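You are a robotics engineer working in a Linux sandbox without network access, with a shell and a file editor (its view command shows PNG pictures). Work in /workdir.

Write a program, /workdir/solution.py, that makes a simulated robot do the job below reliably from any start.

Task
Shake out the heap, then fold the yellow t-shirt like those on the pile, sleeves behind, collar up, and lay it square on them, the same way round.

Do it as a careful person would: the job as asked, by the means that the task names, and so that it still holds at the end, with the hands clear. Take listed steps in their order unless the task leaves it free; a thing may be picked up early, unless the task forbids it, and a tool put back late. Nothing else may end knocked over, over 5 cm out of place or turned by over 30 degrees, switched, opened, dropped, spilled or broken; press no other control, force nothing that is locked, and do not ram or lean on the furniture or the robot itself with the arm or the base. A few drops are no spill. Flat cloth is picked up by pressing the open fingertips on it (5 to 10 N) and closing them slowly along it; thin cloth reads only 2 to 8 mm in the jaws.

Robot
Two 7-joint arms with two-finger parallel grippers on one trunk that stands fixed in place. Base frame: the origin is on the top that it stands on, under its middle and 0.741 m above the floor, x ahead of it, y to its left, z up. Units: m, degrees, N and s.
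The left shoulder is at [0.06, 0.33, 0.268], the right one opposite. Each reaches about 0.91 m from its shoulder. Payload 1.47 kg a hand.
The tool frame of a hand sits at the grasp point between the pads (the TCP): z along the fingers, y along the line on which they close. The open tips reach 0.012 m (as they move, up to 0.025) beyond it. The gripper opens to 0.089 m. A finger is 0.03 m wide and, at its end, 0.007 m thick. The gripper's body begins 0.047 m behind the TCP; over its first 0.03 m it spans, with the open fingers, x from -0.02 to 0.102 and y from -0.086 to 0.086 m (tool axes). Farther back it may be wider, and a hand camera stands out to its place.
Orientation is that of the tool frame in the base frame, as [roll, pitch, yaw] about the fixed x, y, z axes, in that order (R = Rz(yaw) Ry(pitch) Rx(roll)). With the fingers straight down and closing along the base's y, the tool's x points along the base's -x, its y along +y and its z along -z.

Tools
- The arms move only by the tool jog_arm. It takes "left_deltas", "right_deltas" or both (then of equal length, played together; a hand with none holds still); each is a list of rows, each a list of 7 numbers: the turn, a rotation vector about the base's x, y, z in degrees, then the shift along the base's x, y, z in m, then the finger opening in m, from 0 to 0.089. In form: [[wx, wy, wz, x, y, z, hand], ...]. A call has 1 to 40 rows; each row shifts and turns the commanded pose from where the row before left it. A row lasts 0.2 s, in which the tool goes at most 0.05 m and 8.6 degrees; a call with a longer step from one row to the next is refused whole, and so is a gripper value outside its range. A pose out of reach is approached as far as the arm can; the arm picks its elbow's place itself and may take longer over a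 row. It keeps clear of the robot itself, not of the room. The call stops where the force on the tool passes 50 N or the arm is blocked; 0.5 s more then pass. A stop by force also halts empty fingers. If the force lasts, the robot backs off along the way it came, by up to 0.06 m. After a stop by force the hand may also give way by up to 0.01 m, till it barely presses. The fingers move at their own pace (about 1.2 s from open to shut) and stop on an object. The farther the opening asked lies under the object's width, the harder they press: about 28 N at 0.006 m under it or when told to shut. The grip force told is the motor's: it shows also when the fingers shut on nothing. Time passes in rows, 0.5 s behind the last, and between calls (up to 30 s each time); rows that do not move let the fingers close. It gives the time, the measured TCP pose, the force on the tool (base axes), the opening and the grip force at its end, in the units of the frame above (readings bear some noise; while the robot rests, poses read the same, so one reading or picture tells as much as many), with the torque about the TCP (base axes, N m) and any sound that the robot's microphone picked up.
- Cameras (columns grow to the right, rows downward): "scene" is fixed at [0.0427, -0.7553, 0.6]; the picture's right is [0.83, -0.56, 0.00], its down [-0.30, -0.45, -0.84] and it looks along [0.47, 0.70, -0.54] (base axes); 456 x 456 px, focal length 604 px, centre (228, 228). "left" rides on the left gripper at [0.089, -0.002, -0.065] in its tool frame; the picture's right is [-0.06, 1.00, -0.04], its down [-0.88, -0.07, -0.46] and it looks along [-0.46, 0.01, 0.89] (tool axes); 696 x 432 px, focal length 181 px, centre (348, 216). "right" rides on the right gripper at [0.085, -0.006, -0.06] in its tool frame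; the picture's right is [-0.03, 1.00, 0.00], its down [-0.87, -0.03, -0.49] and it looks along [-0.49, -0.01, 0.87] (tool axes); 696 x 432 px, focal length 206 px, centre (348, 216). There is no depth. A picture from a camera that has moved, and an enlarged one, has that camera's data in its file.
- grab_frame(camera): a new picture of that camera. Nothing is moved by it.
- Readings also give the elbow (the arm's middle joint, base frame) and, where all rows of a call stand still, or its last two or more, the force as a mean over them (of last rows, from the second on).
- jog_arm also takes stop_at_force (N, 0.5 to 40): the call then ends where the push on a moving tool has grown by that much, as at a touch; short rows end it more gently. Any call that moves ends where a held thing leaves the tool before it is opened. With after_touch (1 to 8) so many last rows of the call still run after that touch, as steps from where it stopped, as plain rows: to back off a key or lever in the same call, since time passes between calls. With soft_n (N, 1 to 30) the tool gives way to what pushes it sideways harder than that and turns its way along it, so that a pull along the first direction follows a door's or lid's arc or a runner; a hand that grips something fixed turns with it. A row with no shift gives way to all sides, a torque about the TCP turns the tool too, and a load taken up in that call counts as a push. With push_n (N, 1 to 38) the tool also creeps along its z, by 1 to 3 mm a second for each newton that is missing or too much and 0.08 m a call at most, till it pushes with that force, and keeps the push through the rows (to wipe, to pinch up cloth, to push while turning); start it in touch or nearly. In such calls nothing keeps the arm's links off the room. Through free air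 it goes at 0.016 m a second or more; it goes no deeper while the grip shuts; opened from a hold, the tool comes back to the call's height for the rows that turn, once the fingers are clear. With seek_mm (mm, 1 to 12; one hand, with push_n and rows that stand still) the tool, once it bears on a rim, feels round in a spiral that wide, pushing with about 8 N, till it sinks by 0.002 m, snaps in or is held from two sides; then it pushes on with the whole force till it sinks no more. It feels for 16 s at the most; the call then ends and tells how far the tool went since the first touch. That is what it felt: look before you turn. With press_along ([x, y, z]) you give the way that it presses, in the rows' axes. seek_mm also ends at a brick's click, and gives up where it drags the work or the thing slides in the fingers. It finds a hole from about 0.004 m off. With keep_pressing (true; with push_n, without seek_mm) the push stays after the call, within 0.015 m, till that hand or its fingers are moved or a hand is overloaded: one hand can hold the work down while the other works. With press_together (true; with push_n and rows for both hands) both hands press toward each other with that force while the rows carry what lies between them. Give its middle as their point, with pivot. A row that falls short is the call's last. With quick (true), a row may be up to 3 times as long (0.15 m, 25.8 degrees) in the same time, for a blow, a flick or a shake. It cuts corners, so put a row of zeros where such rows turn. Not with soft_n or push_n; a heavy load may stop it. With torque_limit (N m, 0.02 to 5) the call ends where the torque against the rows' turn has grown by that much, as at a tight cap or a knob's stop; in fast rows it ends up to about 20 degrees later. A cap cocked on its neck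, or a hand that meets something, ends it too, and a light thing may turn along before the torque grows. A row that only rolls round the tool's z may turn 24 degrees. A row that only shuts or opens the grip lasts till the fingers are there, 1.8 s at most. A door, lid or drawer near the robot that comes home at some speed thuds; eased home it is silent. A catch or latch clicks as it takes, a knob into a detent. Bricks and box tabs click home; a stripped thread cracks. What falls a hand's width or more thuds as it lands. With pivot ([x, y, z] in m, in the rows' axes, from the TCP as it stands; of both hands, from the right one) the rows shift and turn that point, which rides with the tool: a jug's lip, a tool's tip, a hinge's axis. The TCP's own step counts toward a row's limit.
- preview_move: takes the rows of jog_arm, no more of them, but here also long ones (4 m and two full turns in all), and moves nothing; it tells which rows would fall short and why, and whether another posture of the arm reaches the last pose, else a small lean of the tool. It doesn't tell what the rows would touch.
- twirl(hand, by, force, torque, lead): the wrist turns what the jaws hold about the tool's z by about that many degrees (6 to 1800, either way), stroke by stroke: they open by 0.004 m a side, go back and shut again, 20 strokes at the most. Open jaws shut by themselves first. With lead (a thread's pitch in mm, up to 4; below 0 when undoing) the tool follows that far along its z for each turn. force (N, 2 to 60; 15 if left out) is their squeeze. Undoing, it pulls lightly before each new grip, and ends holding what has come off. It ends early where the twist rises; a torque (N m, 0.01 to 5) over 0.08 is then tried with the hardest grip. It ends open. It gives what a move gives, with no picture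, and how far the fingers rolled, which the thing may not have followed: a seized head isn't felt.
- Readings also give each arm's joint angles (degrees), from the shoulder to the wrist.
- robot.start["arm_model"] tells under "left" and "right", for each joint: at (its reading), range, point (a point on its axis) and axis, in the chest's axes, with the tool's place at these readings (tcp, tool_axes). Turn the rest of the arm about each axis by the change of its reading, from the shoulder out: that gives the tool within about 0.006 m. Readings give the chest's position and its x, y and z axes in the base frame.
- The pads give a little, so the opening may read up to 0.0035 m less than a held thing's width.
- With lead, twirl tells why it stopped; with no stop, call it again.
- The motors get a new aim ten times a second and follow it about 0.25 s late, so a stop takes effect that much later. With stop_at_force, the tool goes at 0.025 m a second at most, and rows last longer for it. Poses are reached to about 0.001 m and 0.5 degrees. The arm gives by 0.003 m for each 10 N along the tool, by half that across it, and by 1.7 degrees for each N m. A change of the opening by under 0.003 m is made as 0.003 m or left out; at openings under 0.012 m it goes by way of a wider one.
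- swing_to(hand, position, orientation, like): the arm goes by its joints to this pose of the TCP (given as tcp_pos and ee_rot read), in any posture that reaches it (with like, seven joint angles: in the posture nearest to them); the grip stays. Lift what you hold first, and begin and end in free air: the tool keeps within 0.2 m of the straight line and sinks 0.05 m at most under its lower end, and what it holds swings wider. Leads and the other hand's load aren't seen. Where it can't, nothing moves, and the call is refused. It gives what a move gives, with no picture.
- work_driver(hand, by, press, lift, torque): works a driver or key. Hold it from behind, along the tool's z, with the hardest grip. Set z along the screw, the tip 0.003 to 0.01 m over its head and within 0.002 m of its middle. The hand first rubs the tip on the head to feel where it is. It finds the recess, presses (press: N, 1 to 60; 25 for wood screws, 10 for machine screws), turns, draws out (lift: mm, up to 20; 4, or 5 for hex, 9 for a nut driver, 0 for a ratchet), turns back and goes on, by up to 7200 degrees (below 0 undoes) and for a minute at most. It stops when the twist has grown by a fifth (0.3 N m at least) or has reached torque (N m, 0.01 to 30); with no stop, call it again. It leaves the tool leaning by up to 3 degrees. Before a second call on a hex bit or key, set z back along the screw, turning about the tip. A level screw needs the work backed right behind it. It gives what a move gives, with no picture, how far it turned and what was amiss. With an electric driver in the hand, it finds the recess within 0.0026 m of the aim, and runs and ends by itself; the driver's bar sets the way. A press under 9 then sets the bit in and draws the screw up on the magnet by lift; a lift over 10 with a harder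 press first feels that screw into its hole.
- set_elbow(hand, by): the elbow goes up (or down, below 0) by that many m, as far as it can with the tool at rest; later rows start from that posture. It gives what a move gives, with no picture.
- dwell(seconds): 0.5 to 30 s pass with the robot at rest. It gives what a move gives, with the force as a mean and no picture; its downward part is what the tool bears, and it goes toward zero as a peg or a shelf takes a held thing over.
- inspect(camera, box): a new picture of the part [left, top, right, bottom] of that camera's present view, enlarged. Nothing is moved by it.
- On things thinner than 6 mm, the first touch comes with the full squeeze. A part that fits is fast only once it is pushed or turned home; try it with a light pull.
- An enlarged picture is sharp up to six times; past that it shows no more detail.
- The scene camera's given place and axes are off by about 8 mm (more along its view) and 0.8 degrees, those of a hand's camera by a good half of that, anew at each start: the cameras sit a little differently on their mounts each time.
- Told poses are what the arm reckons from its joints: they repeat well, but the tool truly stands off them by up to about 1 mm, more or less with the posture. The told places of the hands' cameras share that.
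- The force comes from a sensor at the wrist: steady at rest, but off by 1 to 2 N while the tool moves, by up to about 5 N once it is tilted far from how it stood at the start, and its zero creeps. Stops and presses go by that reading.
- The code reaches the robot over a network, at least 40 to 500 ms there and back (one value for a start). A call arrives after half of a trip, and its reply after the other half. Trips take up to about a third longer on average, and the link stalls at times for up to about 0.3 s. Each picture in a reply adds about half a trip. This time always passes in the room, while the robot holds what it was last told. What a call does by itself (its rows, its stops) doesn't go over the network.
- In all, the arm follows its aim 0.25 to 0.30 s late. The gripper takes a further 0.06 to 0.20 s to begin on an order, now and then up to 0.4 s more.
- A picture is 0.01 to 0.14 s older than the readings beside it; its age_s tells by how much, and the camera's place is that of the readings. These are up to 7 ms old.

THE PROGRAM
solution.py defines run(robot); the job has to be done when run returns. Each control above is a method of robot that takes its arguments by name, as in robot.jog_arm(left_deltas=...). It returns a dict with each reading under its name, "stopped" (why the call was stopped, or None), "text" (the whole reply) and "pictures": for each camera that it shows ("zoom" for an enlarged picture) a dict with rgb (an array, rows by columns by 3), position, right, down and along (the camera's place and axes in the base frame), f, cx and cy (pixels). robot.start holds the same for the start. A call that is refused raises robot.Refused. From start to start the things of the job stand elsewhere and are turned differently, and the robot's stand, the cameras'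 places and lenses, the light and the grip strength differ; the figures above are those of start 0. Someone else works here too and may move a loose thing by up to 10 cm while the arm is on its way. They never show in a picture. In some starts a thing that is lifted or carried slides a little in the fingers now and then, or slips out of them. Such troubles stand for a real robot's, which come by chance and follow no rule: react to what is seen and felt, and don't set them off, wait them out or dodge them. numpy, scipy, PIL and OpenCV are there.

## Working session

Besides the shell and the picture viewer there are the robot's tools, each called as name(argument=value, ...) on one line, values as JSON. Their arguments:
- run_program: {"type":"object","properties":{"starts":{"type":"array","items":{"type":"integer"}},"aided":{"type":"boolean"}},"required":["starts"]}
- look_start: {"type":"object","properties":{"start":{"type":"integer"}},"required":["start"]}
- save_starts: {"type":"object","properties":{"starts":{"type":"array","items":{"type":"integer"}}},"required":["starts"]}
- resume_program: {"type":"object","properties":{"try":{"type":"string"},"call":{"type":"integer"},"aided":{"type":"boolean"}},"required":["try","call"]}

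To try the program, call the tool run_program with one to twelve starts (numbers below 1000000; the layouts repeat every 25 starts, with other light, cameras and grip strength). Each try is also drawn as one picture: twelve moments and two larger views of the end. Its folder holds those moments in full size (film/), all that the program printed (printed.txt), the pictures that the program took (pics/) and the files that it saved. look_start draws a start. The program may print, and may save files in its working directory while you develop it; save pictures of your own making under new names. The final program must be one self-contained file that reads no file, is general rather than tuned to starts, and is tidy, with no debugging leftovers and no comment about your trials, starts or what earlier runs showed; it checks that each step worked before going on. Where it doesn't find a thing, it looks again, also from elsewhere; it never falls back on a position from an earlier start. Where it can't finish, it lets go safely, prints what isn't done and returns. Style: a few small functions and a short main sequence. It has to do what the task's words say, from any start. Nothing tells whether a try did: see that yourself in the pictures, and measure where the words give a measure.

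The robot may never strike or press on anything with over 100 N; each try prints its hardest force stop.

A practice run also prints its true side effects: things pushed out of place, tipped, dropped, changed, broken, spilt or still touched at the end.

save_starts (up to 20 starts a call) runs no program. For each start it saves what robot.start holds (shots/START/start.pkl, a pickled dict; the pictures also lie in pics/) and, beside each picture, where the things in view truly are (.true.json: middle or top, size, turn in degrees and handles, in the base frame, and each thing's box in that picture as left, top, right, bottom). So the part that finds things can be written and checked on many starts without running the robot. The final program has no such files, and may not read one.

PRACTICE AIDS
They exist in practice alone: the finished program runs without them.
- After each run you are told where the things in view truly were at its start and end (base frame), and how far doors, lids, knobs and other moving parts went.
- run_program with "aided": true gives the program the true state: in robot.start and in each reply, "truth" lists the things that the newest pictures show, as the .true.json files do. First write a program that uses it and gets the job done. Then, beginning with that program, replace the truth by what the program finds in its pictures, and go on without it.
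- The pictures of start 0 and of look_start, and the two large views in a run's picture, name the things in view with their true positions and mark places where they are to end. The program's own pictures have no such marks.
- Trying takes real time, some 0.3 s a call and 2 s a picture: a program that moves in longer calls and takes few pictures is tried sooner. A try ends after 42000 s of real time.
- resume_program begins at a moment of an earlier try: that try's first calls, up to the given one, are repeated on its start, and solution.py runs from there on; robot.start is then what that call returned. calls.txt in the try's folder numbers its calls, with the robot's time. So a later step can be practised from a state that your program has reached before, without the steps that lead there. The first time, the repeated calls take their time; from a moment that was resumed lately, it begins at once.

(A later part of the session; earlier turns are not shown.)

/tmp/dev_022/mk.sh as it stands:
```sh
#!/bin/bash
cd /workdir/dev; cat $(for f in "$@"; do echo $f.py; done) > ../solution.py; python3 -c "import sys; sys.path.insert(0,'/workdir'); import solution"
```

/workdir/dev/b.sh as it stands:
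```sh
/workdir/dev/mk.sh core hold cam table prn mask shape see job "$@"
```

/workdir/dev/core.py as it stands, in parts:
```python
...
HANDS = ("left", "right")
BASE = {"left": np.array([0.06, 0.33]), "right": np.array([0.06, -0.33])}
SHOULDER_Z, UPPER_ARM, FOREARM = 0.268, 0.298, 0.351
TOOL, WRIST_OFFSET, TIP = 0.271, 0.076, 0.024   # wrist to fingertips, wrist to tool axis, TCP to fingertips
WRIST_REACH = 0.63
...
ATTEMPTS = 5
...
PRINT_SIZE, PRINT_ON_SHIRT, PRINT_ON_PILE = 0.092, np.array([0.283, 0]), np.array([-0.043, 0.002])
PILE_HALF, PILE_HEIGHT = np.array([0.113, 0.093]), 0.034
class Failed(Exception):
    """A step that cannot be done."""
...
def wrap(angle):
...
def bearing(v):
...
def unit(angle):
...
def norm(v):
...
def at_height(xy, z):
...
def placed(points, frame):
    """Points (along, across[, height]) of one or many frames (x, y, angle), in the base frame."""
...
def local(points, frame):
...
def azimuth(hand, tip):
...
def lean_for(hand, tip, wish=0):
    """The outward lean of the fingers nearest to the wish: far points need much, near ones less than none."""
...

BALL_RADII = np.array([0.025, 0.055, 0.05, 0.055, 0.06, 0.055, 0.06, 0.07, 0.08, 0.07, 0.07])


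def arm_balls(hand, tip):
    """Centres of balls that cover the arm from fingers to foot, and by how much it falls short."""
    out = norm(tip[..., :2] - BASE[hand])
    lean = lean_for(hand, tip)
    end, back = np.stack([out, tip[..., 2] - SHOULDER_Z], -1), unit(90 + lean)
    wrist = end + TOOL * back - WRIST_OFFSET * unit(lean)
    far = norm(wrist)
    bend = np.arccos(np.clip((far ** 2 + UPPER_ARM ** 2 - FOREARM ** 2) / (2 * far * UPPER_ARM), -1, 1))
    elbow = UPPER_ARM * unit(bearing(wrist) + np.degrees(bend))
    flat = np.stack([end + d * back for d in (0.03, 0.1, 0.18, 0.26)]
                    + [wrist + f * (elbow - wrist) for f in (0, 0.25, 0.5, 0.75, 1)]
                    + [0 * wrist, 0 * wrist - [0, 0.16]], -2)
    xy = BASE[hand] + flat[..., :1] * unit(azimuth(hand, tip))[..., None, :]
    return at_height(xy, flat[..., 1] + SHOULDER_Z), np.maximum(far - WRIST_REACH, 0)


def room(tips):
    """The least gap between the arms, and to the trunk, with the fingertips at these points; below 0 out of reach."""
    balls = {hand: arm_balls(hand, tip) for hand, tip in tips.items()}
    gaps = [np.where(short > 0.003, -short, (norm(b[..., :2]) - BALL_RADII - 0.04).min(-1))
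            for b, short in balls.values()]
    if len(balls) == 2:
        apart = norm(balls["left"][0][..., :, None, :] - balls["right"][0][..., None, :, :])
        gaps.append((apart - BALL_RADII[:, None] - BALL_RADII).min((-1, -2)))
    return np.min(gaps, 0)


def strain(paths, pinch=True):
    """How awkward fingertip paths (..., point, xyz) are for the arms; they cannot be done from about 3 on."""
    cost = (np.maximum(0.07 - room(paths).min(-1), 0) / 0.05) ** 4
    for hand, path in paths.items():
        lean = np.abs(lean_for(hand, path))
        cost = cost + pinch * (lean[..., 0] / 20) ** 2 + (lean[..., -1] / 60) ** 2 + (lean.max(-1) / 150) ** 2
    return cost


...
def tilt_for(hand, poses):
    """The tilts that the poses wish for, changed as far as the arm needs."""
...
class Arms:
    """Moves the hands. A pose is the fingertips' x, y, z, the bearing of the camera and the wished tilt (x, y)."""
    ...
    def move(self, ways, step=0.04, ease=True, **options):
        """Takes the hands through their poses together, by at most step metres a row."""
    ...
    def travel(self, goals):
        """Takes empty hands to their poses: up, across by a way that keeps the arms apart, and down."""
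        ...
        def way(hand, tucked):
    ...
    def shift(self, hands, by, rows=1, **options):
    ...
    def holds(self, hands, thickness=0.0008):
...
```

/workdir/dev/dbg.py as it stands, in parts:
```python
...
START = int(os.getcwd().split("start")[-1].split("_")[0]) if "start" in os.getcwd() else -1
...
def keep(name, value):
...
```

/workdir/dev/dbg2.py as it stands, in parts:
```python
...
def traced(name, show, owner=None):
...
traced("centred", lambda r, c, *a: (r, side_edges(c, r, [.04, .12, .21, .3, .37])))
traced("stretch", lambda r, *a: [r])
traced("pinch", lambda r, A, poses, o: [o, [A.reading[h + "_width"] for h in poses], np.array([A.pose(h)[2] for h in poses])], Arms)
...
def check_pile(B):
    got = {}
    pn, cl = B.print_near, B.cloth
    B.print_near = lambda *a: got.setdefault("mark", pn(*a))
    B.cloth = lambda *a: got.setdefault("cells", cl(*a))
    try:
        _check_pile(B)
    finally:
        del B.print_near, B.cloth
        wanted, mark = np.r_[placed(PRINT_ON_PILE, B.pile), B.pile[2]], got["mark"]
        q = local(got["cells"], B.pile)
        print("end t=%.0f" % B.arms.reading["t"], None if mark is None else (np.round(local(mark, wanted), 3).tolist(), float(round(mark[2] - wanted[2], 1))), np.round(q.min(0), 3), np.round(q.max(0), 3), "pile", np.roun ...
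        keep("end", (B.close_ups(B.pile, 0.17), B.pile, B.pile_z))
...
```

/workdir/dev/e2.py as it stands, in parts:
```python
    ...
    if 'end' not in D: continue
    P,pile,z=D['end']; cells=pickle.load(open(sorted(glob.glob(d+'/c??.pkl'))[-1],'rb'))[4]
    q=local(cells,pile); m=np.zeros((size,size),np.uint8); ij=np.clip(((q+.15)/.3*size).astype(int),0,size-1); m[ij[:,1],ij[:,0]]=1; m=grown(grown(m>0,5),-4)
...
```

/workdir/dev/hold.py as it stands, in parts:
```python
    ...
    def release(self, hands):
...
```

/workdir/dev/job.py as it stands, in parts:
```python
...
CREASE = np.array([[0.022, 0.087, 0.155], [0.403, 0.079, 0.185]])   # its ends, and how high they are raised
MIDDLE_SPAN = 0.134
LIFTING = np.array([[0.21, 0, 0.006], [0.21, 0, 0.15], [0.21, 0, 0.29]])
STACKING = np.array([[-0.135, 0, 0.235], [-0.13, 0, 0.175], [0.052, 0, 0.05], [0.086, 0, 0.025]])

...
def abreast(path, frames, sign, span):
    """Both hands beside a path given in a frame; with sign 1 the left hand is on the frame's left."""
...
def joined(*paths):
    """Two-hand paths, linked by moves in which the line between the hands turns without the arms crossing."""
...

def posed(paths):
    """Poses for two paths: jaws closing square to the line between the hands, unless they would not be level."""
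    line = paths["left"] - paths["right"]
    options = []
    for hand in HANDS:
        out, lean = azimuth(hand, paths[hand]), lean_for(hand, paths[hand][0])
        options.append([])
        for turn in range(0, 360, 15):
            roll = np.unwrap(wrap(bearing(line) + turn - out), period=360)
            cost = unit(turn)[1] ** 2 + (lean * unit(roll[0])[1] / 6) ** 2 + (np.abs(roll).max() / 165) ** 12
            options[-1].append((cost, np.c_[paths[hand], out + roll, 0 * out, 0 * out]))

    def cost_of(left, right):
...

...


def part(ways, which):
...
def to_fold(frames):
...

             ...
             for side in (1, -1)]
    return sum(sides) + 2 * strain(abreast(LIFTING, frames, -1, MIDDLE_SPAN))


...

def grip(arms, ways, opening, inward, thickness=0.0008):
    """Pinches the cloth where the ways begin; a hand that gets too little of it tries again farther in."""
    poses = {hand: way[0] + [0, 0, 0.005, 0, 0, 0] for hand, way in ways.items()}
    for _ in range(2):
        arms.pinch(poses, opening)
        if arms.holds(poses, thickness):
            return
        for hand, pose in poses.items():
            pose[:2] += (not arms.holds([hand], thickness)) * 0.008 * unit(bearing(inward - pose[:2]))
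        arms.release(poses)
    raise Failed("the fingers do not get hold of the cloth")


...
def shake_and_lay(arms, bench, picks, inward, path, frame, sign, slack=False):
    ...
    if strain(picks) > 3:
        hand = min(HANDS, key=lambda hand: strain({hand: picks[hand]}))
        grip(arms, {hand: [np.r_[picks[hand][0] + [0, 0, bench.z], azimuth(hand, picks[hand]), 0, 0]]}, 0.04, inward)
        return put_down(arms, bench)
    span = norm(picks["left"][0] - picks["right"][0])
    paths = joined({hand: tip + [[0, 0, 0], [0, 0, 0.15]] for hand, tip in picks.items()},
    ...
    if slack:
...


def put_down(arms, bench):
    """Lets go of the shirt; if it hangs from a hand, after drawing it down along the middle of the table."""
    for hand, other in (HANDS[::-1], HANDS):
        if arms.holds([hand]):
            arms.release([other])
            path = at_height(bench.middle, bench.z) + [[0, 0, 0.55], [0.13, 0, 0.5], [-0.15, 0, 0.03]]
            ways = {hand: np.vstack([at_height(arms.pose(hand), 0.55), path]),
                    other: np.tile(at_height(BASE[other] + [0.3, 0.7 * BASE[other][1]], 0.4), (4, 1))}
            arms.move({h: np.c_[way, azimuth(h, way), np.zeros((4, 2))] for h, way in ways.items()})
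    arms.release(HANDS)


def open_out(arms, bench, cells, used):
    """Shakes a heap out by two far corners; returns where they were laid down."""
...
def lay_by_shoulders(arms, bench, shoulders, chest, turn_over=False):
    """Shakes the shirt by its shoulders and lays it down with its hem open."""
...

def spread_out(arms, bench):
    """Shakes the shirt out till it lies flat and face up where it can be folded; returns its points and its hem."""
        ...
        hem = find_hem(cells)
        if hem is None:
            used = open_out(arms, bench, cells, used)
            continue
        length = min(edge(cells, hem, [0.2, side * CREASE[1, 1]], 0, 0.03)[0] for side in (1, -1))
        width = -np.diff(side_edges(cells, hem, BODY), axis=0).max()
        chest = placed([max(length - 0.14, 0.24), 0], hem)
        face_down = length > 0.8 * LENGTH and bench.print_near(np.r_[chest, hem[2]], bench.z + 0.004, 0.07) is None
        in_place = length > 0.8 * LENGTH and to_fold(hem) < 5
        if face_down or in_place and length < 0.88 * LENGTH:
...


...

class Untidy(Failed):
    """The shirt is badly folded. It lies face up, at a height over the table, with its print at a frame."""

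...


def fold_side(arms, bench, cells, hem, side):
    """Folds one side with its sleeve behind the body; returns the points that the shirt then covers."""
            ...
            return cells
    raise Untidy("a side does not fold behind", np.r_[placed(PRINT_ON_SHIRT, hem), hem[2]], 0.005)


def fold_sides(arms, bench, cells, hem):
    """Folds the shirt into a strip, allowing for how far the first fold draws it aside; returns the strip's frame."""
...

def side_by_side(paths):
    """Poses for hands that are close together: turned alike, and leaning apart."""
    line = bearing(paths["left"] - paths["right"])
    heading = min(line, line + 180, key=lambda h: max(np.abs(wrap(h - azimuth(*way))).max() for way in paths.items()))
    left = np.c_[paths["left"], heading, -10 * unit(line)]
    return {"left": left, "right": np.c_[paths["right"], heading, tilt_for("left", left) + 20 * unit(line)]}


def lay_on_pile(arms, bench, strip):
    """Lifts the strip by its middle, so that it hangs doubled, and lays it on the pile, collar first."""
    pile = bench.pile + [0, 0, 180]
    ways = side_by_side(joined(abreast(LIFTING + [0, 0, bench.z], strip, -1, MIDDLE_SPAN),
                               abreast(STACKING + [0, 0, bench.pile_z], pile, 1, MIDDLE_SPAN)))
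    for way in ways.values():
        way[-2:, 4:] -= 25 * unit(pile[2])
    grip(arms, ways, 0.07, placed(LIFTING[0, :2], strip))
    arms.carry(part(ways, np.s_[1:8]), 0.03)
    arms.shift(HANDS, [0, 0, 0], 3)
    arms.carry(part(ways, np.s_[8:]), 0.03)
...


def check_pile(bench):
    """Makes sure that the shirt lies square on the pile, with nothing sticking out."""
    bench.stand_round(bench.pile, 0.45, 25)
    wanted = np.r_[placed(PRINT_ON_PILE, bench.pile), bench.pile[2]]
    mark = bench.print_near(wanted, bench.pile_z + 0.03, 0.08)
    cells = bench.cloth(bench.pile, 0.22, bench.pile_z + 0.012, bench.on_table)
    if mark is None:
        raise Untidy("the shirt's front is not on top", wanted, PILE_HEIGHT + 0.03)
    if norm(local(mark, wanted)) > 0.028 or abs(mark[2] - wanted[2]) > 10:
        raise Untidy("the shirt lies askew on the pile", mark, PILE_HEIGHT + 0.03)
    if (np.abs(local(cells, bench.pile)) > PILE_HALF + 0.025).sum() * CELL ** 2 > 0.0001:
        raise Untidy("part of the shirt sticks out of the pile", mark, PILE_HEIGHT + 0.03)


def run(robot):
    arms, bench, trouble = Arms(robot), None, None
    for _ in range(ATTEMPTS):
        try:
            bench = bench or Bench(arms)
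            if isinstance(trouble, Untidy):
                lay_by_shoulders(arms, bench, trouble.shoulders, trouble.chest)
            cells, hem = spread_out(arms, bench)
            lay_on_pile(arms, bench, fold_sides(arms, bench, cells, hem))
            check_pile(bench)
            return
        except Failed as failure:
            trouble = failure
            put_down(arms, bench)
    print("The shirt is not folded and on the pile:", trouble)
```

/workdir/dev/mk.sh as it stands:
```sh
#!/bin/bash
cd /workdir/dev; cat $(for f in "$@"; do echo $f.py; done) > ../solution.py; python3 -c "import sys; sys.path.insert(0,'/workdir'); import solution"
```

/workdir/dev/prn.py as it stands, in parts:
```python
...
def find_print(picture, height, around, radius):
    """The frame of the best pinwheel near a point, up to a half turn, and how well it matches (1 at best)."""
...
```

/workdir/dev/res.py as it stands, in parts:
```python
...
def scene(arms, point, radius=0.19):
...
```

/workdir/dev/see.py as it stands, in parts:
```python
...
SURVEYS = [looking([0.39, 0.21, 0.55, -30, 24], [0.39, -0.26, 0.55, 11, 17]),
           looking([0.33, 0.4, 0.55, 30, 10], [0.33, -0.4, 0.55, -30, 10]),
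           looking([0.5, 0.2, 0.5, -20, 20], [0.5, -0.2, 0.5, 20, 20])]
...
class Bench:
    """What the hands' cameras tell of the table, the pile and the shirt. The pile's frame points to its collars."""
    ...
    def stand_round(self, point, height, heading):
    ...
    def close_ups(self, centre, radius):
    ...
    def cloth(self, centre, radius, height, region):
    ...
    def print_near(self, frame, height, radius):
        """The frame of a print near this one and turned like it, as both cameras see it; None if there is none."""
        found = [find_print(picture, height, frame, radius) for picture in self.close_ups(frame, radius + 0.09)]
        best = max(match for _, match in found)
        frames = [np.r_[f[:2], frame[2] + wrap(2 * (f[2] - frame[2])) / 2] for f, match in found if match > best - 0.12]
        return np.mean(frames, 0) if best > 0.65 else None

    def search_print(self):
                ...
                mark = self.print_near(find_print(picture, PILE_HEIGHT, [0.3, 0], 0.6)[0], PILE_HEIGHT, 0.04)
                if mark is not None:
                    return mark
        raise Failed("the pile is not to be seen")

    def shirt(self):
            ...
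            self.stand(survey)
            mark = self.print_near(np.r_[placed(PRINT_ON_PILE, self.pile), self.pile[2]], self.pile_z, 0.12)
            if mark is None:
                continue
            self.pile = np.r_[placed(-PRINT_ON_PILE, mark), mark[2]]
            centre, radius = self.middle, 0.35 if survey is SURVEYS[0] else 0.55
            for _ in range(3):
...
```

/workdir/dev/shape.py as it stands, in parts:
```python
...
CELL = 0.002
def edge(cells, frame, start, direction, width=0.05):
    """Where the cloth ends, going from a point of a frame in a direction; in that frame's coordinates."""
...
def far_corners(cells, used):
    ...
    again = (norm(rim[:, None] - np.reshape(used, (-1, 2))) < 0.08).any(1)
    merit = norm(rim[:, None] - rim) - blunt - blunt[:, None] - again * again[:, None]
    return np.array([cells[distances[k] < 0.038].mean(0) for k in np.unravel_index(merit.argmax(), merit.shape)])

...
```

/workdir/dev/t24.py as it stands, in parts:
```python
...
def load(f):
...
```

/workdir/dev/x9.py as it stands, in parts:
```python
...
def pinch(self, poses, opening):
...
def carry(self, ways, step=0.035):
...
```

View /tmp/a.png

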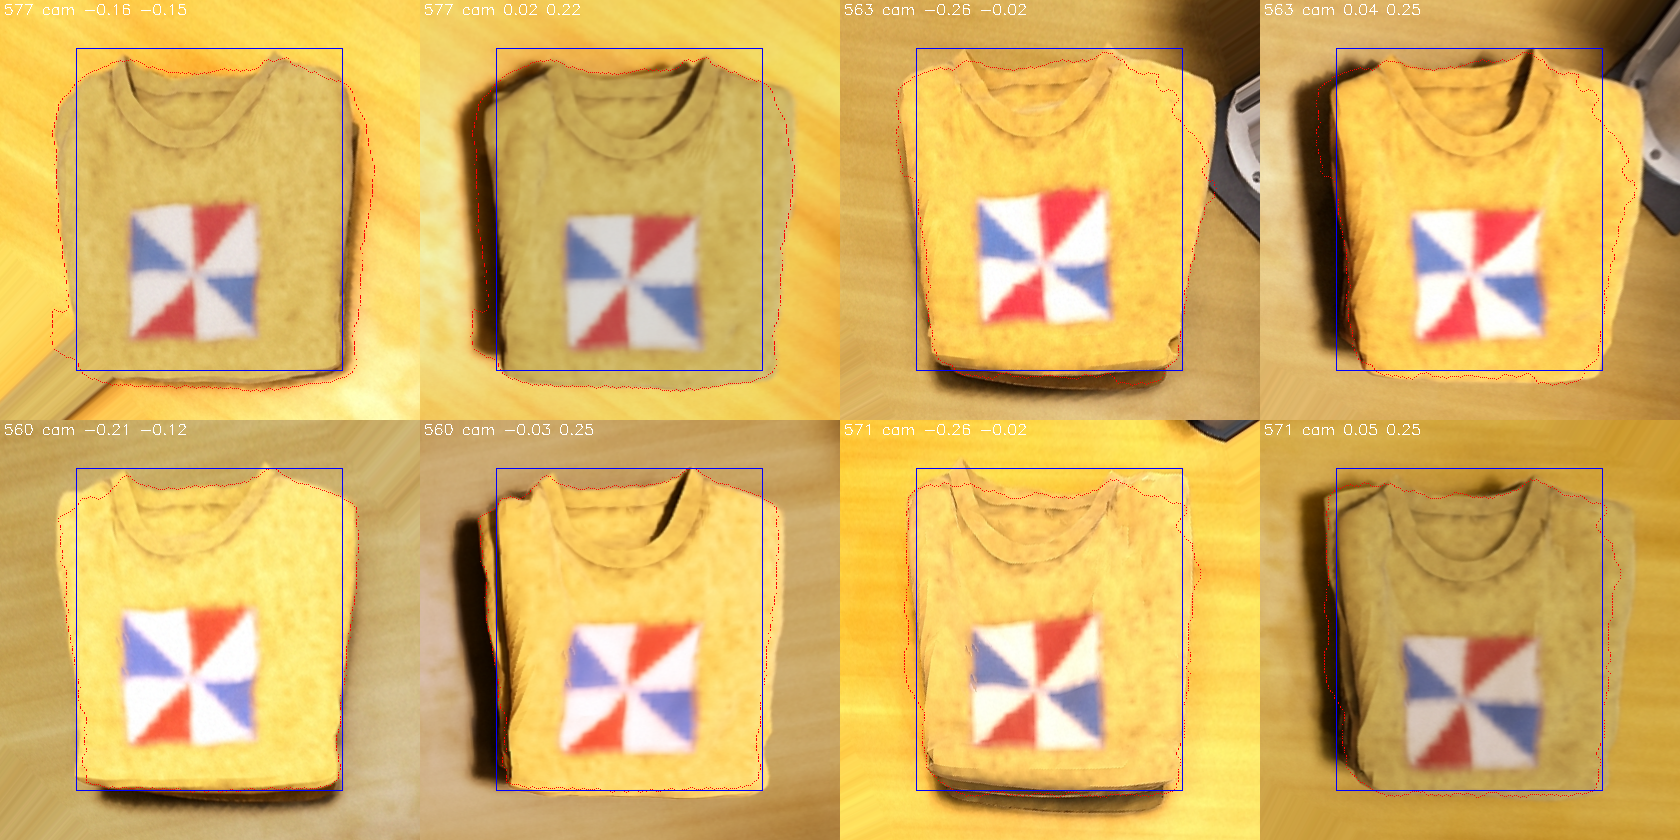

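```bash
cd /workdir; cp dev/job.py dev/job_048.py; cp dev/see.py dev/see_048.py; python3 - <<'E'
def sub(p,*pairs):
    p='/workdir/dev/'+p; s=open(p).read()
    for a,b in pairs:
        assert s.count(a)==1,(p,a,s.count(a)); s=s.replace(a,b)
    open(p,'w').write(s)
sub('core.py',
('''    """Centres of balls that cover the arm from fingers to foot, and by how much it falls short."""''','''    """Centres of discs that cover the arm from fingers to foot, seen from above, and by how much it falls short."""'''),
('BALL_RADII = np.array([0.025, 0.055, 0.05, 0.055, 0.06, 0.055, 0.06, 0.07, 0.08, 0.07, 0.07])','DISC_RADII = np.array([0.025, 0.055, 0.05, 0.055, 0.06, 0.055, 0.06, 0.07, 0.08, 0.07])'),
('def arm_balls(','def arm_discs('),
('''    flat = np.stack([end + d * back for d in (0.03, 0.1, 0.18, 0.26)]
                    + [wrist + f * (elbow - wrist) for f in (0, 0.25, 0.5, 0.75, 1)]
                    + [0 * wrist, 0 * wrist - [0, 0.16]], -2)
    xy = BASE[hand] + flat[..., :1] * unit(azimuth(hand, tip))[..., None, :]
    return at_height(xy, flat[..., 1] + SHOULDER_Z), np.maximum(far - WRIST_REACH, 0)
''','''    side = np.stack([end + d * back for d in (0.03, 0.1, 0.18, 0.26)]
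                    + [wrist + f * (elbow - wrist) for f in (0, 0.25, 0.5, 0.75, 1)] + [0 * wrist], -2)
    return BASE[hand] + side[..., :1] * unit(azimuth(hand, tip))[..., None, :], far - WRIST_REACH
'''),
('''    balls = {hand: arm_balls(hand, tip) for hand, tip in tips.items()}
    gaps = [np.where(short > 0.003, -short, (norm(b[..., :2]) - BALL_RADII - 0.04).min(-1))
            for b, short in balls.values()]
    if len(balls) == 2:
        apart = norm(balls["left"][0][..., :, None, :] - balls["right"][0][..., None, :, :])
        gaps.append((apart - BALL_RADII[:, None] - BALL_RADII).min((-1, -2)))
''','''    discs = {hand: arm_discs(hand, tip) for hand, tip in tips.items()}
    gaps = [np.where(short > 0.003, -short, (norm(centres) - DISC_RADII - 0.04).min(-1))
            for centres, short in discs.values()]
    if len(discs) == 2:
        apart = norm(discs["left"][0][..., :, None, :] - discs["right"][0][..., None, :, :])
        gaps.append((apart - DISC_RADII[:, None] - DISC_RADII).min((-1, -2)))
'''))
sub('see.py',
('''        """The frame of a print near this one and turned like it, as both cameras see it; None if there is none."""
        found = [find_print(picture, height, frame, radius) for picture in self.close_ups(frame, radius + 0.09)]
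        best = max(match for _, match in found)
        frames = [np.r_[f[:2], frame[2] + wrap(2 * (f[2] - frame[2])) / 2] for f, match in found if match > best - 0.12]
        return np.mean(frames, 0) if best > 0.65 else None
''','''        """The x, y, angle and height of a print near this frame and turned like it; None if there is none."""
        pictures = self.close_ups(frame, radius + 0.09)
        frames, matches = map(np.array, zip(*[find_print(picture, height, frame, radius) for picture in pictures]))
        if matches.max() < 0.65:
            return None
        clear = matches > matches.max() - 0.15
        rays = [picture["position"] for picture in pictures] - at_height(frames, height)
        slants = rays[:, :2] / rays[:, 2:]
        higher = clear.all() * (frames[0, :2] - frames[1, :2]) @ (slants[1] - slants[0]) / norm(slants[1] - slants[0]) ** 2
        angles = frame[2] + wrap(2 * (frames[:, 2] - frame[2])) / 2
        return np.r_[(frames[:, :2] + higher * slants)[clear].mean(0), angles[clear].mean(), height + higher]

    def pile_print(self):
        return np.r_[placed(PRINT_ON_PILE, self.pile), self.pile[2]]
'''),
('''                if mark is not None:
                    return mark
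''','''                if mark is not None:
                    return mark[:3]
'''),
('''            mark = self.print_near(np.r_[placed(PRINT_ON_PILE, self.pile), self.pile[2]], self.pile_z, 0.12)
            if mark is None:
                continue
            self.pile = np.r_[placed(-PRINT_ON_PILE, mark), mark[2]]
''','''            mark = self.print_near(self.pile_print(), self.pile_z, 0.12)
            if mark is None or abs(mark[3] - self.pile_z) > 0.012:
                continue
            self.pile = np.r_[placed(-PRINT_ON_PILE, mark), mark[2]]
'''))
s=open('/workdir/dev/job.py').read()
a=s.index('def side_by_side'); b=s.index('def lay_on_pile'); s=s[:a]+s[b:]
a=s.index('class Untidy'); b=s.index('def fold_side('); s=s[:a]+s[b:]
a=s.index('def check_pile'); s=s[:a]+'''def check_pile(bench):
    """Makes sure that the shirt lies square on the pile, with nothing sticking out."""
    bench.stand_round(bench.pile, 0.45, 25)
    mark = bench.print_near(bench.pile_print(), bench.pile_z + 0.035, 0.08)
    cells = bench.cloth(bench.pile, 0.22, bench.pile_z + 0.012, bench.on_table)
    if mark is None or mark[3] < bench.pile_z + 0.012:
        raise Failed("the shirt's front is not on top of the pile")
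    if norm(local(mark, bench.pile_print())) > 0.025 or abs(mark[2] - bench.pile[2]) > 10:
        raise Failed("the shirt lies askew on the pile")
    if (np.abs(local(cells, bench.pile)) > PILE_HALF + 0.025).sum() * CELL ** 2 > 0.0001:
        raise Failed("part of the shirt sticks out of the pile")


def clear_pile(arms, bench):
    """Takes the shirt off the pile again, if it lies there."""
    bench.stand_round(bench.pile, 0.45, 25)
    mark = bench.print_near(bench.pile_print(), bench.pile_z, 0.12)
    if mark is None:
        drag(arms, bench, at_height(bench.pile_print(), PILE_HEIGHT + 0.015), bench.pile[:2])
    elif mark[3] > bench.pile_z + 0.012:
        lay_by_shoulders(arms, bench, placed(SHOULDERS + [0, 0, PILE_HEIGHT + 0.015], mark), mark[:2])


def run(robot):
    arms, bench, trouble = Arms(robot), None, None
    for _ in range(ATTEMPTS):
        try:
            bench = bench or Bench(arms)
            if trouble:
                clear_pile(arms, bench)
            cells, hem = spread_out(arms, bench)
            strip = fold_sides(arms, bench, cells, hem)
            lay_on_pile(arms, bench, strip)
            check_pile(bench)
            return
        except Failed as failure:
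            trouble = failure
            put_down(arms, bench)
    print("The shirt is not folded and on the pile:", trouble)
'''
open('/workdir/dev/job.py','w').write(s)
sub('job.py',
('MIDDLE_SPAN = 0.134\n','MIDDLE_SPAN = 0.134\nSHOULDERS = np.array([[0.112, 0.067, 0.004], [0.112, -0.067, 0.004]])   # from the print\n'),
('''def posed(paths):
    """Poses for two paths: jaws closing square to the line between the hands, unless they would not be level."""
    line = paths["left"] - paths["right"]
''','''def side_by_side(paths):
    """Poses for hands that are close together: leaning apart, and turned alike with the cameras off the arms' feet."""
    def twist(heading):
        return max((np.abs(wrap(heading - azimuth(hand, path))) + 40 * (norm(path[:, :2] - BASE[hand]) < 0.22)).max()
                   for hand, path in paths.items())

    line = bearing(paths["left"] - paths["right"])
    heading = min(line, line + 180, key=twist)
    left = np.c_[paths["left"], heading, -10 * unit(line)]
    return {"left": left, "right": np.c_[paths["right"], heading, tilt_for("left", left) + 20 * unit(line)]}


def posed(paths):
    """Poses for two paths: jaws closing square to the line between the hands, unless they would not be level."""
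    line = paths["left"] - paths["right"]
    if norm(line[0]) < 0.19:
        return side_by_side(paths)
'''),
('''    return sum(sides) + 2 * strain(abreast(LIFTING, frames, -1, MIDDLE_SPAN))
''','''    middle = abreast(LIFTING, frames, -1, MIDDLE_SPAN)
    twist = wrap(azimuth("right", middle["right"][..., 0, :]) - frames[..., 2] - 150) + 60
    return sum(sides) + 2 * strain(middle) + np.clip((twist - 150) / 12, 0, 2) ** 2
'''),
('''def grip(arms, ways, opening, inward, thickness=0.0008):
    """Pinches the cloth where the ways begin; a hand that gets too little of it tries again farther in."""
    poses = {hand: way[0] + [0, 0, 0.005, 0, 0, 0] for hand, way in ways.items()}
    for _ in range(2):
        arms.pinch(poses, opening)
        if arms.holds(poses, thickness):
            return
        for hand, pose in poses.items():
            pose[:2] += (not arms.holds([hand], thickness)) * 0.008 * unit(bearing(inward - pose[:2]))
        arms.release(poses)
    raise Failed("the fingers do not get hold of the cloth")
''','''def grip(arms, ways, opening, inward):
    """Pinches the cloth where the ways begin; a hand that gets none of it tries again, nearer to a point inside it."""
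    poses = {hand: way[0] + [0, 0, 0.005, 0, 0, 0] for hand, way in ways.items()}
    arms.pinch(poses, opening)
    if not arms.holds(poses):
        for hand, pose in poses.items():
            pose[:2] += (not arms.holds([hand])) * 0.01 * unit(bearing(inward - pose[:2]))
        arms.release(poses)
        arms.pinch(poses, max(opening, 0.04))
    if not arms.holds(poses):
        raise Failed("the fingers do not get hold of the cloth")


def put_down(arms, bench):
    """Lets go of the shirt; if it hangs from a hand, after drawing it down across the middle of the table."""
    for hand, other in (HANDS[::-1], HANDS):
        if arms.holds([hand]):
            arms.release([other])
            side = np.sign(BASE[hand][1])
            path = at_height(bench.middle, bench.z) + [[0, 0, 0.55], [0, -0.12 * side, 0.45], [0, 0.16 * side, 0.03]]
            ways = {hand: np.vstack([at_height(arms.pose(hand), 0.2), at_height(arms.pose(hand), 0.45), path]),
                    other: np.tile([0.36, -0.5 * side, 0.4], (5, 1))}
            arms.move({h: np.c_[way, azimuth(h, way), np.zeros((5, 2))] for h, way in ways.items()})
    arms.release(HANDS)


def drag(arms, bench, pick, inward):
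    """Takes the shirt by one point to the middle of the table."""
    hand = min(HANDS, key=lambda hand: strain({hand: pick[None]}))
    arms.travel(SURVEYS[1])
    grip(arms, {hand: [np.r_[pick + [0, 0, bench.z], azimuth(hand, pick), 0, 0]]}, 0.04, inward)
    put_down(arms, bench)
'''),
('''        hand = min(HANDS, key=lambda hand: strain({hand: picks[hand]}))
        grip(arms, {hand: [np.r_[picks[hand][0] + [0, 0, bench.z], azimuth(hand, picks[hand]), 0, 0]]}, 0.04, inward)
        return put_down(arms, bench)
''','''        return drag(arms, bench, picks[min(HANDS, key=lambda hand: strain({hand: picks[hand]}))][0], inward)
'''),
('''def put_down(arms, bench):
    """Lets go of the shirt; if it hangs from a hand, after drawing it down along the middle of the table."""
    for hand, other in (HANDS[::-1], HANDS):
        if arms.holds([hand]):
            arms.release([other])
            path = at_height(bench.middle, bench.z) + [[0, 0, 0.55], [0.13, 0, 0.5], [-0.15, 0, 0.03]]
            ways = {hand: np.vstack([at_height(arms.pose(hand), 0.55), path]),
                    other: np.tile(at_height(BASE[other] + [0.3, 0.7 * BASE[other][1]], 0.4), (4, 1))}
            arms.move({h: np.c_[way, azimuth(h, way), np.zeros((4, 2))] for h, way in ways.items()})
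    arms.release(HANDS)


''',''),
('''        if hem is None:
            used = open_out(arms, bench, cells, used)
            continue
''','''        if hem is None:
            chest = find_chest(bench, cells)
            if chest is None:
                used = open_out(arms, bench, cells, used)
            else:
                lay_by_shoulders(arms, bench, placed(SHOULDERS, chest), chest[:2])
            continue
'''),
('''def spread_out(arms, bench):''','''def find_chest(bench, cells):
    """The frame of the shirt's print, pointing to its collar; None unless print and shoulders lie open."""
    mark = bench.print_near(np.r_[cells.mean(0), 0], bench.z + 0.015, 0.12)
    for chest in [] if mark is None else [mark[:3], mark[:3] + [0, 0, 180]]:
        if all(abs(edge(cells, chest, [0, across], 0, 0.02)[0] - 0.143) < 0.02 for across in (-0.06, 0, 0.06)):
            return chest
    return None


def spread_out(arms, bench):'''),
('''    raise Untidy("a side does not fold behind", np.r_[placed(PRINT_ON_SHIRT, hem), hem[2]], 0.005)''','''    raise Failed("a side does not fold behind")'''),
('''    grip(arms, ways, 0.07, placed(LIFTING[0, :2], strip))''','''    grip(arms, ways, 0.07, strip[:2])'''),
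)
E
cat > dev/dbg2.py.new <<'E'
E
python3 - <<'E'
p='/workdir/dev/dbg2.py'; s=open(p).read()
s=s.replace('float(round(mark[2] - wanted[2], 1))), np.round(q.min(0), 3), np.round(q.max(0), 3), "pile", np.round(B.pile, 3), round(B.z, 4), round(B.pile_z, 4))','float(round(mark[2] - wanted[2], 1)), float(round(mark[3] - B.pile_z, 3))), np.round(q.min(0), 3), np.round(q.max(0), 3))')
s=s.replace('traced("stretch"','traced("print_near", lambda r, B, *a: [r, getattr(B, "pile_z", 0)], Bench)\ntraced("find_chest", lambda r, *a: [r])\ntraced("stretch"')
open(p,'w').write(s)
E
rm dev/dbg2.py.new; dev/b.sh; cd dev; time python3 t29.py
```

```text
[(np.float64(-0.057), np.float64(41.78)), (np.float64(-0.065), np.float64(52.67)), (np.float64(-0.054), np.float64(37.38)), (np.float64(0.008), np.float64(2.32)), (np.float64(0.166), np.float64(2.22)), (np.float64(-0.106), np.float64(154.76))]
0 [ 0.37 -0.27 90. ] r40,4 b2 w0 l17,-20 | [ 0.56 -0.29 142.5 ] 1.5 r4,24 b2 l10
1 [ 0.37 -0.32 82.5 ] r40,3 b2 w0 l32,-22 | [ 0.52 -0.35 135. ] 1.6 r4,24 b2 l20
2 [ 0.37 -0.27 90. ] r40,4 b3 w-1 l17,-20 | [ 0.51 -0.17 165. ] 2.5 r3,24 b2 l0
3 [ 0.37 -0.26 90. ] r46,3 b5 w1 l15,-18 | [ 0.57 -0.23 150. ] 1.5 r5,24 b2 l1
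4 [ 0.34 -0.36 82.5 ] r24,6 b2 w-3 l40,-32 | [ 0.51 -0.38 135. ] 2.2 r6,24 b-0 l23
5 [ 0.34 -0.35 82.5 ] r31,5 b1 w-3 l34,-31 | [ 0.52 -0.38 135. ] 1.8 r7,24 b-0 l25
6 [ 0.37 -0.33 82.5 ] r33,4 b3 w0 l37,-23 | [ 0.52 -0.37 135. ] 1.7 r6,24 b2 l22
7 [ 0.35 -0.38 90. ] r-5,5 b1 w-1 l40,-27 | [ 0.64 -0. -135. ] 9.0 r3,2 b0 l0
8 [ 0.34 -0.38 90. ] r-1,4 b1 w-2 l36,-31 | [ 0.57 -0.4 135. ] 1.5 r11,24 b2 l40
9 [ 0.39 -0.27 90. ] r36,4 b3 w2 l20,-17 | [ 0.57 -0.32 142.5 ] 1.4 r8,24 b3 l17
10 [ 0.38 -0.33 82.5 ] r30,3 b2 w1 l41,-20 | [ 0.59 -0.33 142.5 ] 1.4 r10,24 b3 l23
11 [ 0.39 -0.27 90. ] r36,4 b3 w2 l20,-17 | [ 0.65 -0.16 157.5 ] 1.4 r9,24 b4 l2
12 [ 0.37 -0.32 82.5 ] r40,3 b2 w0 l32,-22 | [ 0.54 -0.37 135. ] 1.5 r6,24 b3 l25
13 [ 0.42 -0.2 97.5 ] r40,2 b3 w0 l8,-5 | [ 0.63 0.08 -142.5 ] 1.4 r4,24 b2 l0
15 [ 0.37 -0.27 90. ] r40,4 b2 w0 l17,-20 | [ 0.62 -0.26 150. ] 1.5 r10,24 b3 l13
16 [ 0.37 -0.26 90. ] r46,3 b3 w-2 l15,-18 | [ 0.59 -0.15 157.5 ] 1.4 r3,24 b1 l0
17 [ 0.35 -0.35 82.5 ] r28,5 b3 w-1 l38,-28 | [ 0.55 -0.38 135. ] 1.5 r9,24 b2 l32
18 [ 0.38 -0.33 82.5 ] r30,3 b1 w0 l41,-20 | [ 0.59 -0.33 142.5 ] 1.4 r10,24 b3 l23
19 [ 0.37 -0.29 90. ] r33,4 b3 w0 l20,-22 | [ 0.59 -0.3 142.5 ] 1.4 r7,24 b3 l18
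20 [ 0.37 -0.26 90. ] r46,3 b3 w1 l15,-18 | [ 0.57 -0.12 172.5 ] 1.7 r5,24 b2 l0
21 [ 0.34 -0.38 90. ] r-1,4 b2 w-2 l36,-31 | [ 0.71 -0.25 150. ] 1.4 r16,24 b3 l31
22 [ 0.37 -0.32 82.5 ] r40,3 b5 w0 l32,-22 | [ 0.59 -0.26 150. ] 1.5 r8,24 b5 l8
23 [ 0.34 -0.36 82.5 ] r24,6 b1 w-3 l40,-32 | [ 0.55 -0.41 135. ] 1.7 r11,24 b1 l41
24 [ 0.37 -0.26 90. ] r46,3 b5 w1 l15,-18 | [ 0.56 -0.29 142.5 ] 1.5 r4,24 b3 l10
real	1m37.053s
user	1m26.823s
sys	0m9.552s
```

```bash
cd /workdir; cat > dev/sub.py <<'E'
def sub(p,*pairs):
    p='/workdir/dev/'+p; s=open(p).read()
    for a,b in pairs:
        assert s.count(a)==1,(p,a,s.count(a)); s=s.replace(a,b)
    open(p,'w').write(s)
def swap(p,start,end,new):
    p='/workdir/dev/'+p; s=open(p).read(); a=s.index(start); b=s.index(end,a) if end else len(s); open(p,'w').write(s[:a]+new+s[b:])
E
cd dev; python3 - <<'E'
from sub import *
swap('core.py','DISC_RADII =','def strain','''BALL_RADII = np.array([0.025, 0.055, 0.05, 0.055, 0.06, 0.055, 0.06, 0.07, 0.08, 0.07, 0.07])


def arm_balls(hand, tip):
    """Centres of balls that cover the arm from fingers to foot, and by how much it falls short."""
    out = norm(tip[..., :2] - BASE[hand])
    lean = lean_for(hand, tip)
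    end, back = np.stack([out, tip[..., 2] - SHOULDER_Z], -1), unit(90 + lean)
    wrist = end + TOOL * back - WRIST_OFFSET * unit(lean)
    far = norm(wrist)
    bend = np.arccos(np.clip((far ** 2 + UPPER_ARM ** 2 - FOREARM ** 2) / (2 * far * UPPER_ARM), -1, 1))
    elbow = UPPER_ARM * unit(bearing(wrist) + np.degrees(bend))
    flat = np.stack([end + d * back for d in (0.03, 0.1, 0.18, 0.26)]
                    + [wrist + f * (elbow - wrist) for f in (0, 0.25, 0.5, 0.75, 1)]
                    + [0 * wrist, 0 * wrist - [0, 0.16]], -2)
    xy = BASE[hand] + flat[..., :1] * unit(azimuth(hand, tip))[..., None, :]
    return at_height(xy, flat[..., 1] + SHOULDER_Z), far - WRIST_REACH


def room(tips):
    """The least gap between the arms, and to the trunk, with the fingertips at these points; below 0 out of reach."""
    balls = {hand: arm_balls(hand, tip) for hand, tip in tips.items()}
    gaps = [np.where(short > 0.003, -short, (norm(centres[..., :2]) - BALL_RADII - 0.04).min(-1))
            for centres, short in balls.values()]
    if len(balls) == 2:
        apart = norm(balls["left"][0][..., :, None, :] - balls["right"][0][..., None, :, :])
        crossed = np.all([azimuth(hand, tips["left"]) < azimuth(hand, tips["right"]) for hand in HANDS], 0)
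        gaps.append((apart - BALL_RADII[:, None] - BALL_RADII).min((-1, -2)) - 0.2 * crossed)
    return np.min(gaps, 0)


''')
sub('shape.py',('''    merit = norm(rim[:, None] - rim) - blunt - blunt[:, None] - again * again[:, None]
''','''    merit = norm(rim[:, None] - rim) - blunt - blunt[:, None] - again * again[:, None]
'''))
E
./b.sh; time python3 t29.py | cut -d'|' -f2 | paste - - - ; python3 - <<'E'
from t5 import *
print(strain({'left':np.array([[.443,-.386,0]]),'right':np.array([[.679,-.228,0]])}), strain({'right':np.array([[.443,-.386,0]]),'left':np.array([[.679,-.228,0]])}))
E
```

```text
[(np.float64(0.035), np.float64(0.25)), (np.float64(0.033), np.float64(0.31)), (np.float64(0.044), np.float64(0.07)), (np.float64(0.055), np.float64(0.01)), (np.float64(0.166), np.float64(2.22)), (np.float64(0.021), np.float64(0.95))]	 [ 0.56 -0.29 142.5 ] 1.5 r4,24 b2 l10	 [ 0.52 -0.35 135. ] 1.6 r4,24 b2 l20
 [ 0.51 -0.17 165. ] 2.5 r3,24 b2 l0	 [ 0.57 -0.23 150. ] 1.5 r5,24 b2 l1	 [ 0.51 -0.38 135. ] 2.2 r6,24 b-0 l23
 [ 0.52 -0.38 135. ] 1.8 r7,24 b-0 l25	 [ 0.52 -0.37 135. ] 1.7 r6,24 b2 l22	 [ 0.62 -0.24 -180. ] 2.7 r2,24 b1 l0
 [ 0.57 -0.4 135. ] 1.5 r11,24 b2 l40	 [ 0.65 -0.18 172.5 ] 1.5 r8,24 b3 l0	 [ 0.59 -0.33 142.5 ] 1.4 r10,24 b3 l23
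 [ 0.63 -0.18 157.5 ] 1.4 r9,24 b4 l1	 [ 0.54 -0.37 135. ] 1.5 r6,24 b3 l25	 [ 0.63 0.08 -142.5 ] 1.4 r4,24 b2 l0
 [ 0.65 -0.17 172.5 ] 1.5 r9,24 b3 l0	 [ 0.59 -0.15 157.5 ] 1.4 r3,24 b1 l0	 [ 0.55 -0.38 135. ] 1.5 r9,24 b2 l32
 [ 0.59 -0.33 142.5 ] 1.4 r10,24 b3 l23	 [ 0.59 -0.3 142.5 ] 1.4 r7,24 b3 l18	 [ 0.65 -0.17 172.5 ] 1.5 r9,24 b4 l0
 [ 0.71 -0.25 150. ] 1.4 r16,24 b3 l31	 [ 0.59 -0.26 150. ] 1.5 r8,24 b5 l8	 [ 0.55 -0.43 135. ] 1.7 r12,24 b2 l47
 [ 0.56 -0.29 142.5 ] 1.5 r4,24 b3 l10		
607.2678605008833 2.904287899449381
real	1m41.994s
user	1m30.064s
sys	0m10.980s
```

```bash
cd /workdir/dev; cat > t30.py <<'E'
from t5 import *
import glob
np.set_printoptions(precision=3)
for d in sorted(glob.glob('/workdir/runs/04[78]_start*'))[::2]:
    D=pickle.load(open(d+'/d.pkl','rb')); B=Bench.__new__(Bench); vars(B).update(D['bench']); s=d[-3:]
    for k,f in enumerate(sorted(glob.glob(d+'/c??.pkl'))):
        P,_,z,_,cells=pickle.load(open(f,'rb')); B.close_ups=lambda *a:P; cells=cells.astype(float)
        if z>B.z+.02:
            m=B.print_near(B.pile_print(),B.pile_z,.12); s+=' pile %.3f'%(m[3]-B.pile_z)
        else:
            c=find_chest(B,cells); s+=' -' if c is None else ' %d:%.0f'%(k,c[2])+str([int(1000*edge(cells,c,[0,a],0,.02)[0]) for a in (-.06,0,.06)]).replace(' ','')
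    print(s)
E
python3 t30.py
cat > x11.py <<'E'
SPAN, LEAN = ((0.134, 10), (0.105, 16))[START % 2]
def measure(B):
    T = B.arms.robot.grab_frame(camera="left")["truth"]; T = T["things"] if isinstance(T, dict) else T
    s = [t for t in T if "yellow" in t["name"]][0]
    return {**{k: local(np.array(s[k]), B.pile) for k in ("centre", "corners", "own_corners", "neck")}, "top": s["top_z"] - B.pile_z, "z": s["centre"][2] - B.pile_z}
def lay_on_pile(arms, B, strip):
    pile = B.pile + [0, 0, 180]
    def plan(path, dspan=0, lean=0, yaw=0):
        ways = side_by_side(joined(abreast(LIFTING + [0, 0, B.z], strip, -1, SPAN), abreast(path + [0, 0, B.pile_z], pile, 1, SPAN + dspan)))
        line = unit(bearing((ways["left"] - ways["right"])[:, :2]))
        for (hand, way), s in zip(ways.items(), (1, -1)):
            way[-2:, 4:] -= 25 * unit(pile[2])
            way[:, 4:] -= s * (LEAN - 10) * line
            way[7:, 4:] -= s * lean * line[7:] * np.r_[[1] * (len(path) - 1), dspan < 0][:, None]
            way[7:-2, 3] += s * yaw
        return ways
    ways = plan(STACKING)
    grip(arms, ways, 0.07, strip[:2]); print([arms.reading[h + "_width"] for h in HANDS])
    arms.carry(part(ways, np.s_[1:8]), 0.03)
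    DIAG = np.array([[-0.15, 0, 0.235], [-0.15, 0, 0.19], [-0.04, 0, 0.15], [0.06, 0, 0.06], [0.086, 0, 0.025]])
    ZIP = np.vstack([STACKING[:3], [[-0.03, 0, 0.13]], STACKING[2:]])
    V = [("lean", dict(lean=15)), ("yaw+", dict(lean=14, yaw=18)), ("yaw-", dict(lean=14, yaw=-18)), ("near", dict(lean=6, dspan=-0.02)), ("diag", dict(path=DIAG)), ("zip", dict(path=ZIP))]
    V = [("base", {})] + V[START % 6:] + V[:START % 6] + [("base2", {}), ("wide", dict(dspan=0.014))]
    out = []
    for k, (name, v) in enumerate(V):
        ways = plan(**{"path": STACKING, **v})
        try:
            if k: arms.carry(part(ways, np.s_[7:8]), 0.03)
            arms.shift(HANDS, [0, 0, 0], 3); hang = measure(B)
            if k in (0, 1): scene(arms, at_height(placed([0.13, 0], B.pile), 0.16))
            arms.carry(part(ways, np.s_[8:]), 0.03)
            out.append((name, hang, measure(B), [arms.reading[h + "_width"] for h in HANDS])); keep("flare", out)
        except Failed as e: print(name, e)
        if k < len(V) - 1: arms.carry(part(plan(STACKING), [9, 7]), 0.04)
    arms.release(HANDS)
_c = check_pile
def check_pile(B):
    try: _c(B)
    except Failed as e: print(e)
ATTEMPTS = 1
E
./b.sh dbg dbg2 res x11
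```

```text
552 pile -0.002 - - - 4:173[150,144,142] 5:174[146,142,141] 6:174[149,141,144] pile 0.032
557 pile 0.005 - - - - - - 7:178[150,142,140] 8:178[142,139,127] 9:178[141,139,136] - 11:180[147,141,143] pile 0.032
566 pile 0.008 - - - - 5:142[148,142,136] 6:141[143,138,134] 7:146[143,139,137] 8:144[145,138,129] pile 0.037
550 pile 0.006 - - - 4:125[148,140,139] 5:126[146,138,137] 6:125[147,140,144] - - - - - 12:199[147,138,133] 13:120[146,136,140] 14:124[147,137,139] 15:217[144,136,140]
558 pile 0.007 - - - 4:133[149,143,141] 5:133[149,142,135] 6:134[152,141,143] pile 0.028
571 pile 0.001 - - - - - - 7:149[159,142,144] pile 0.030
```

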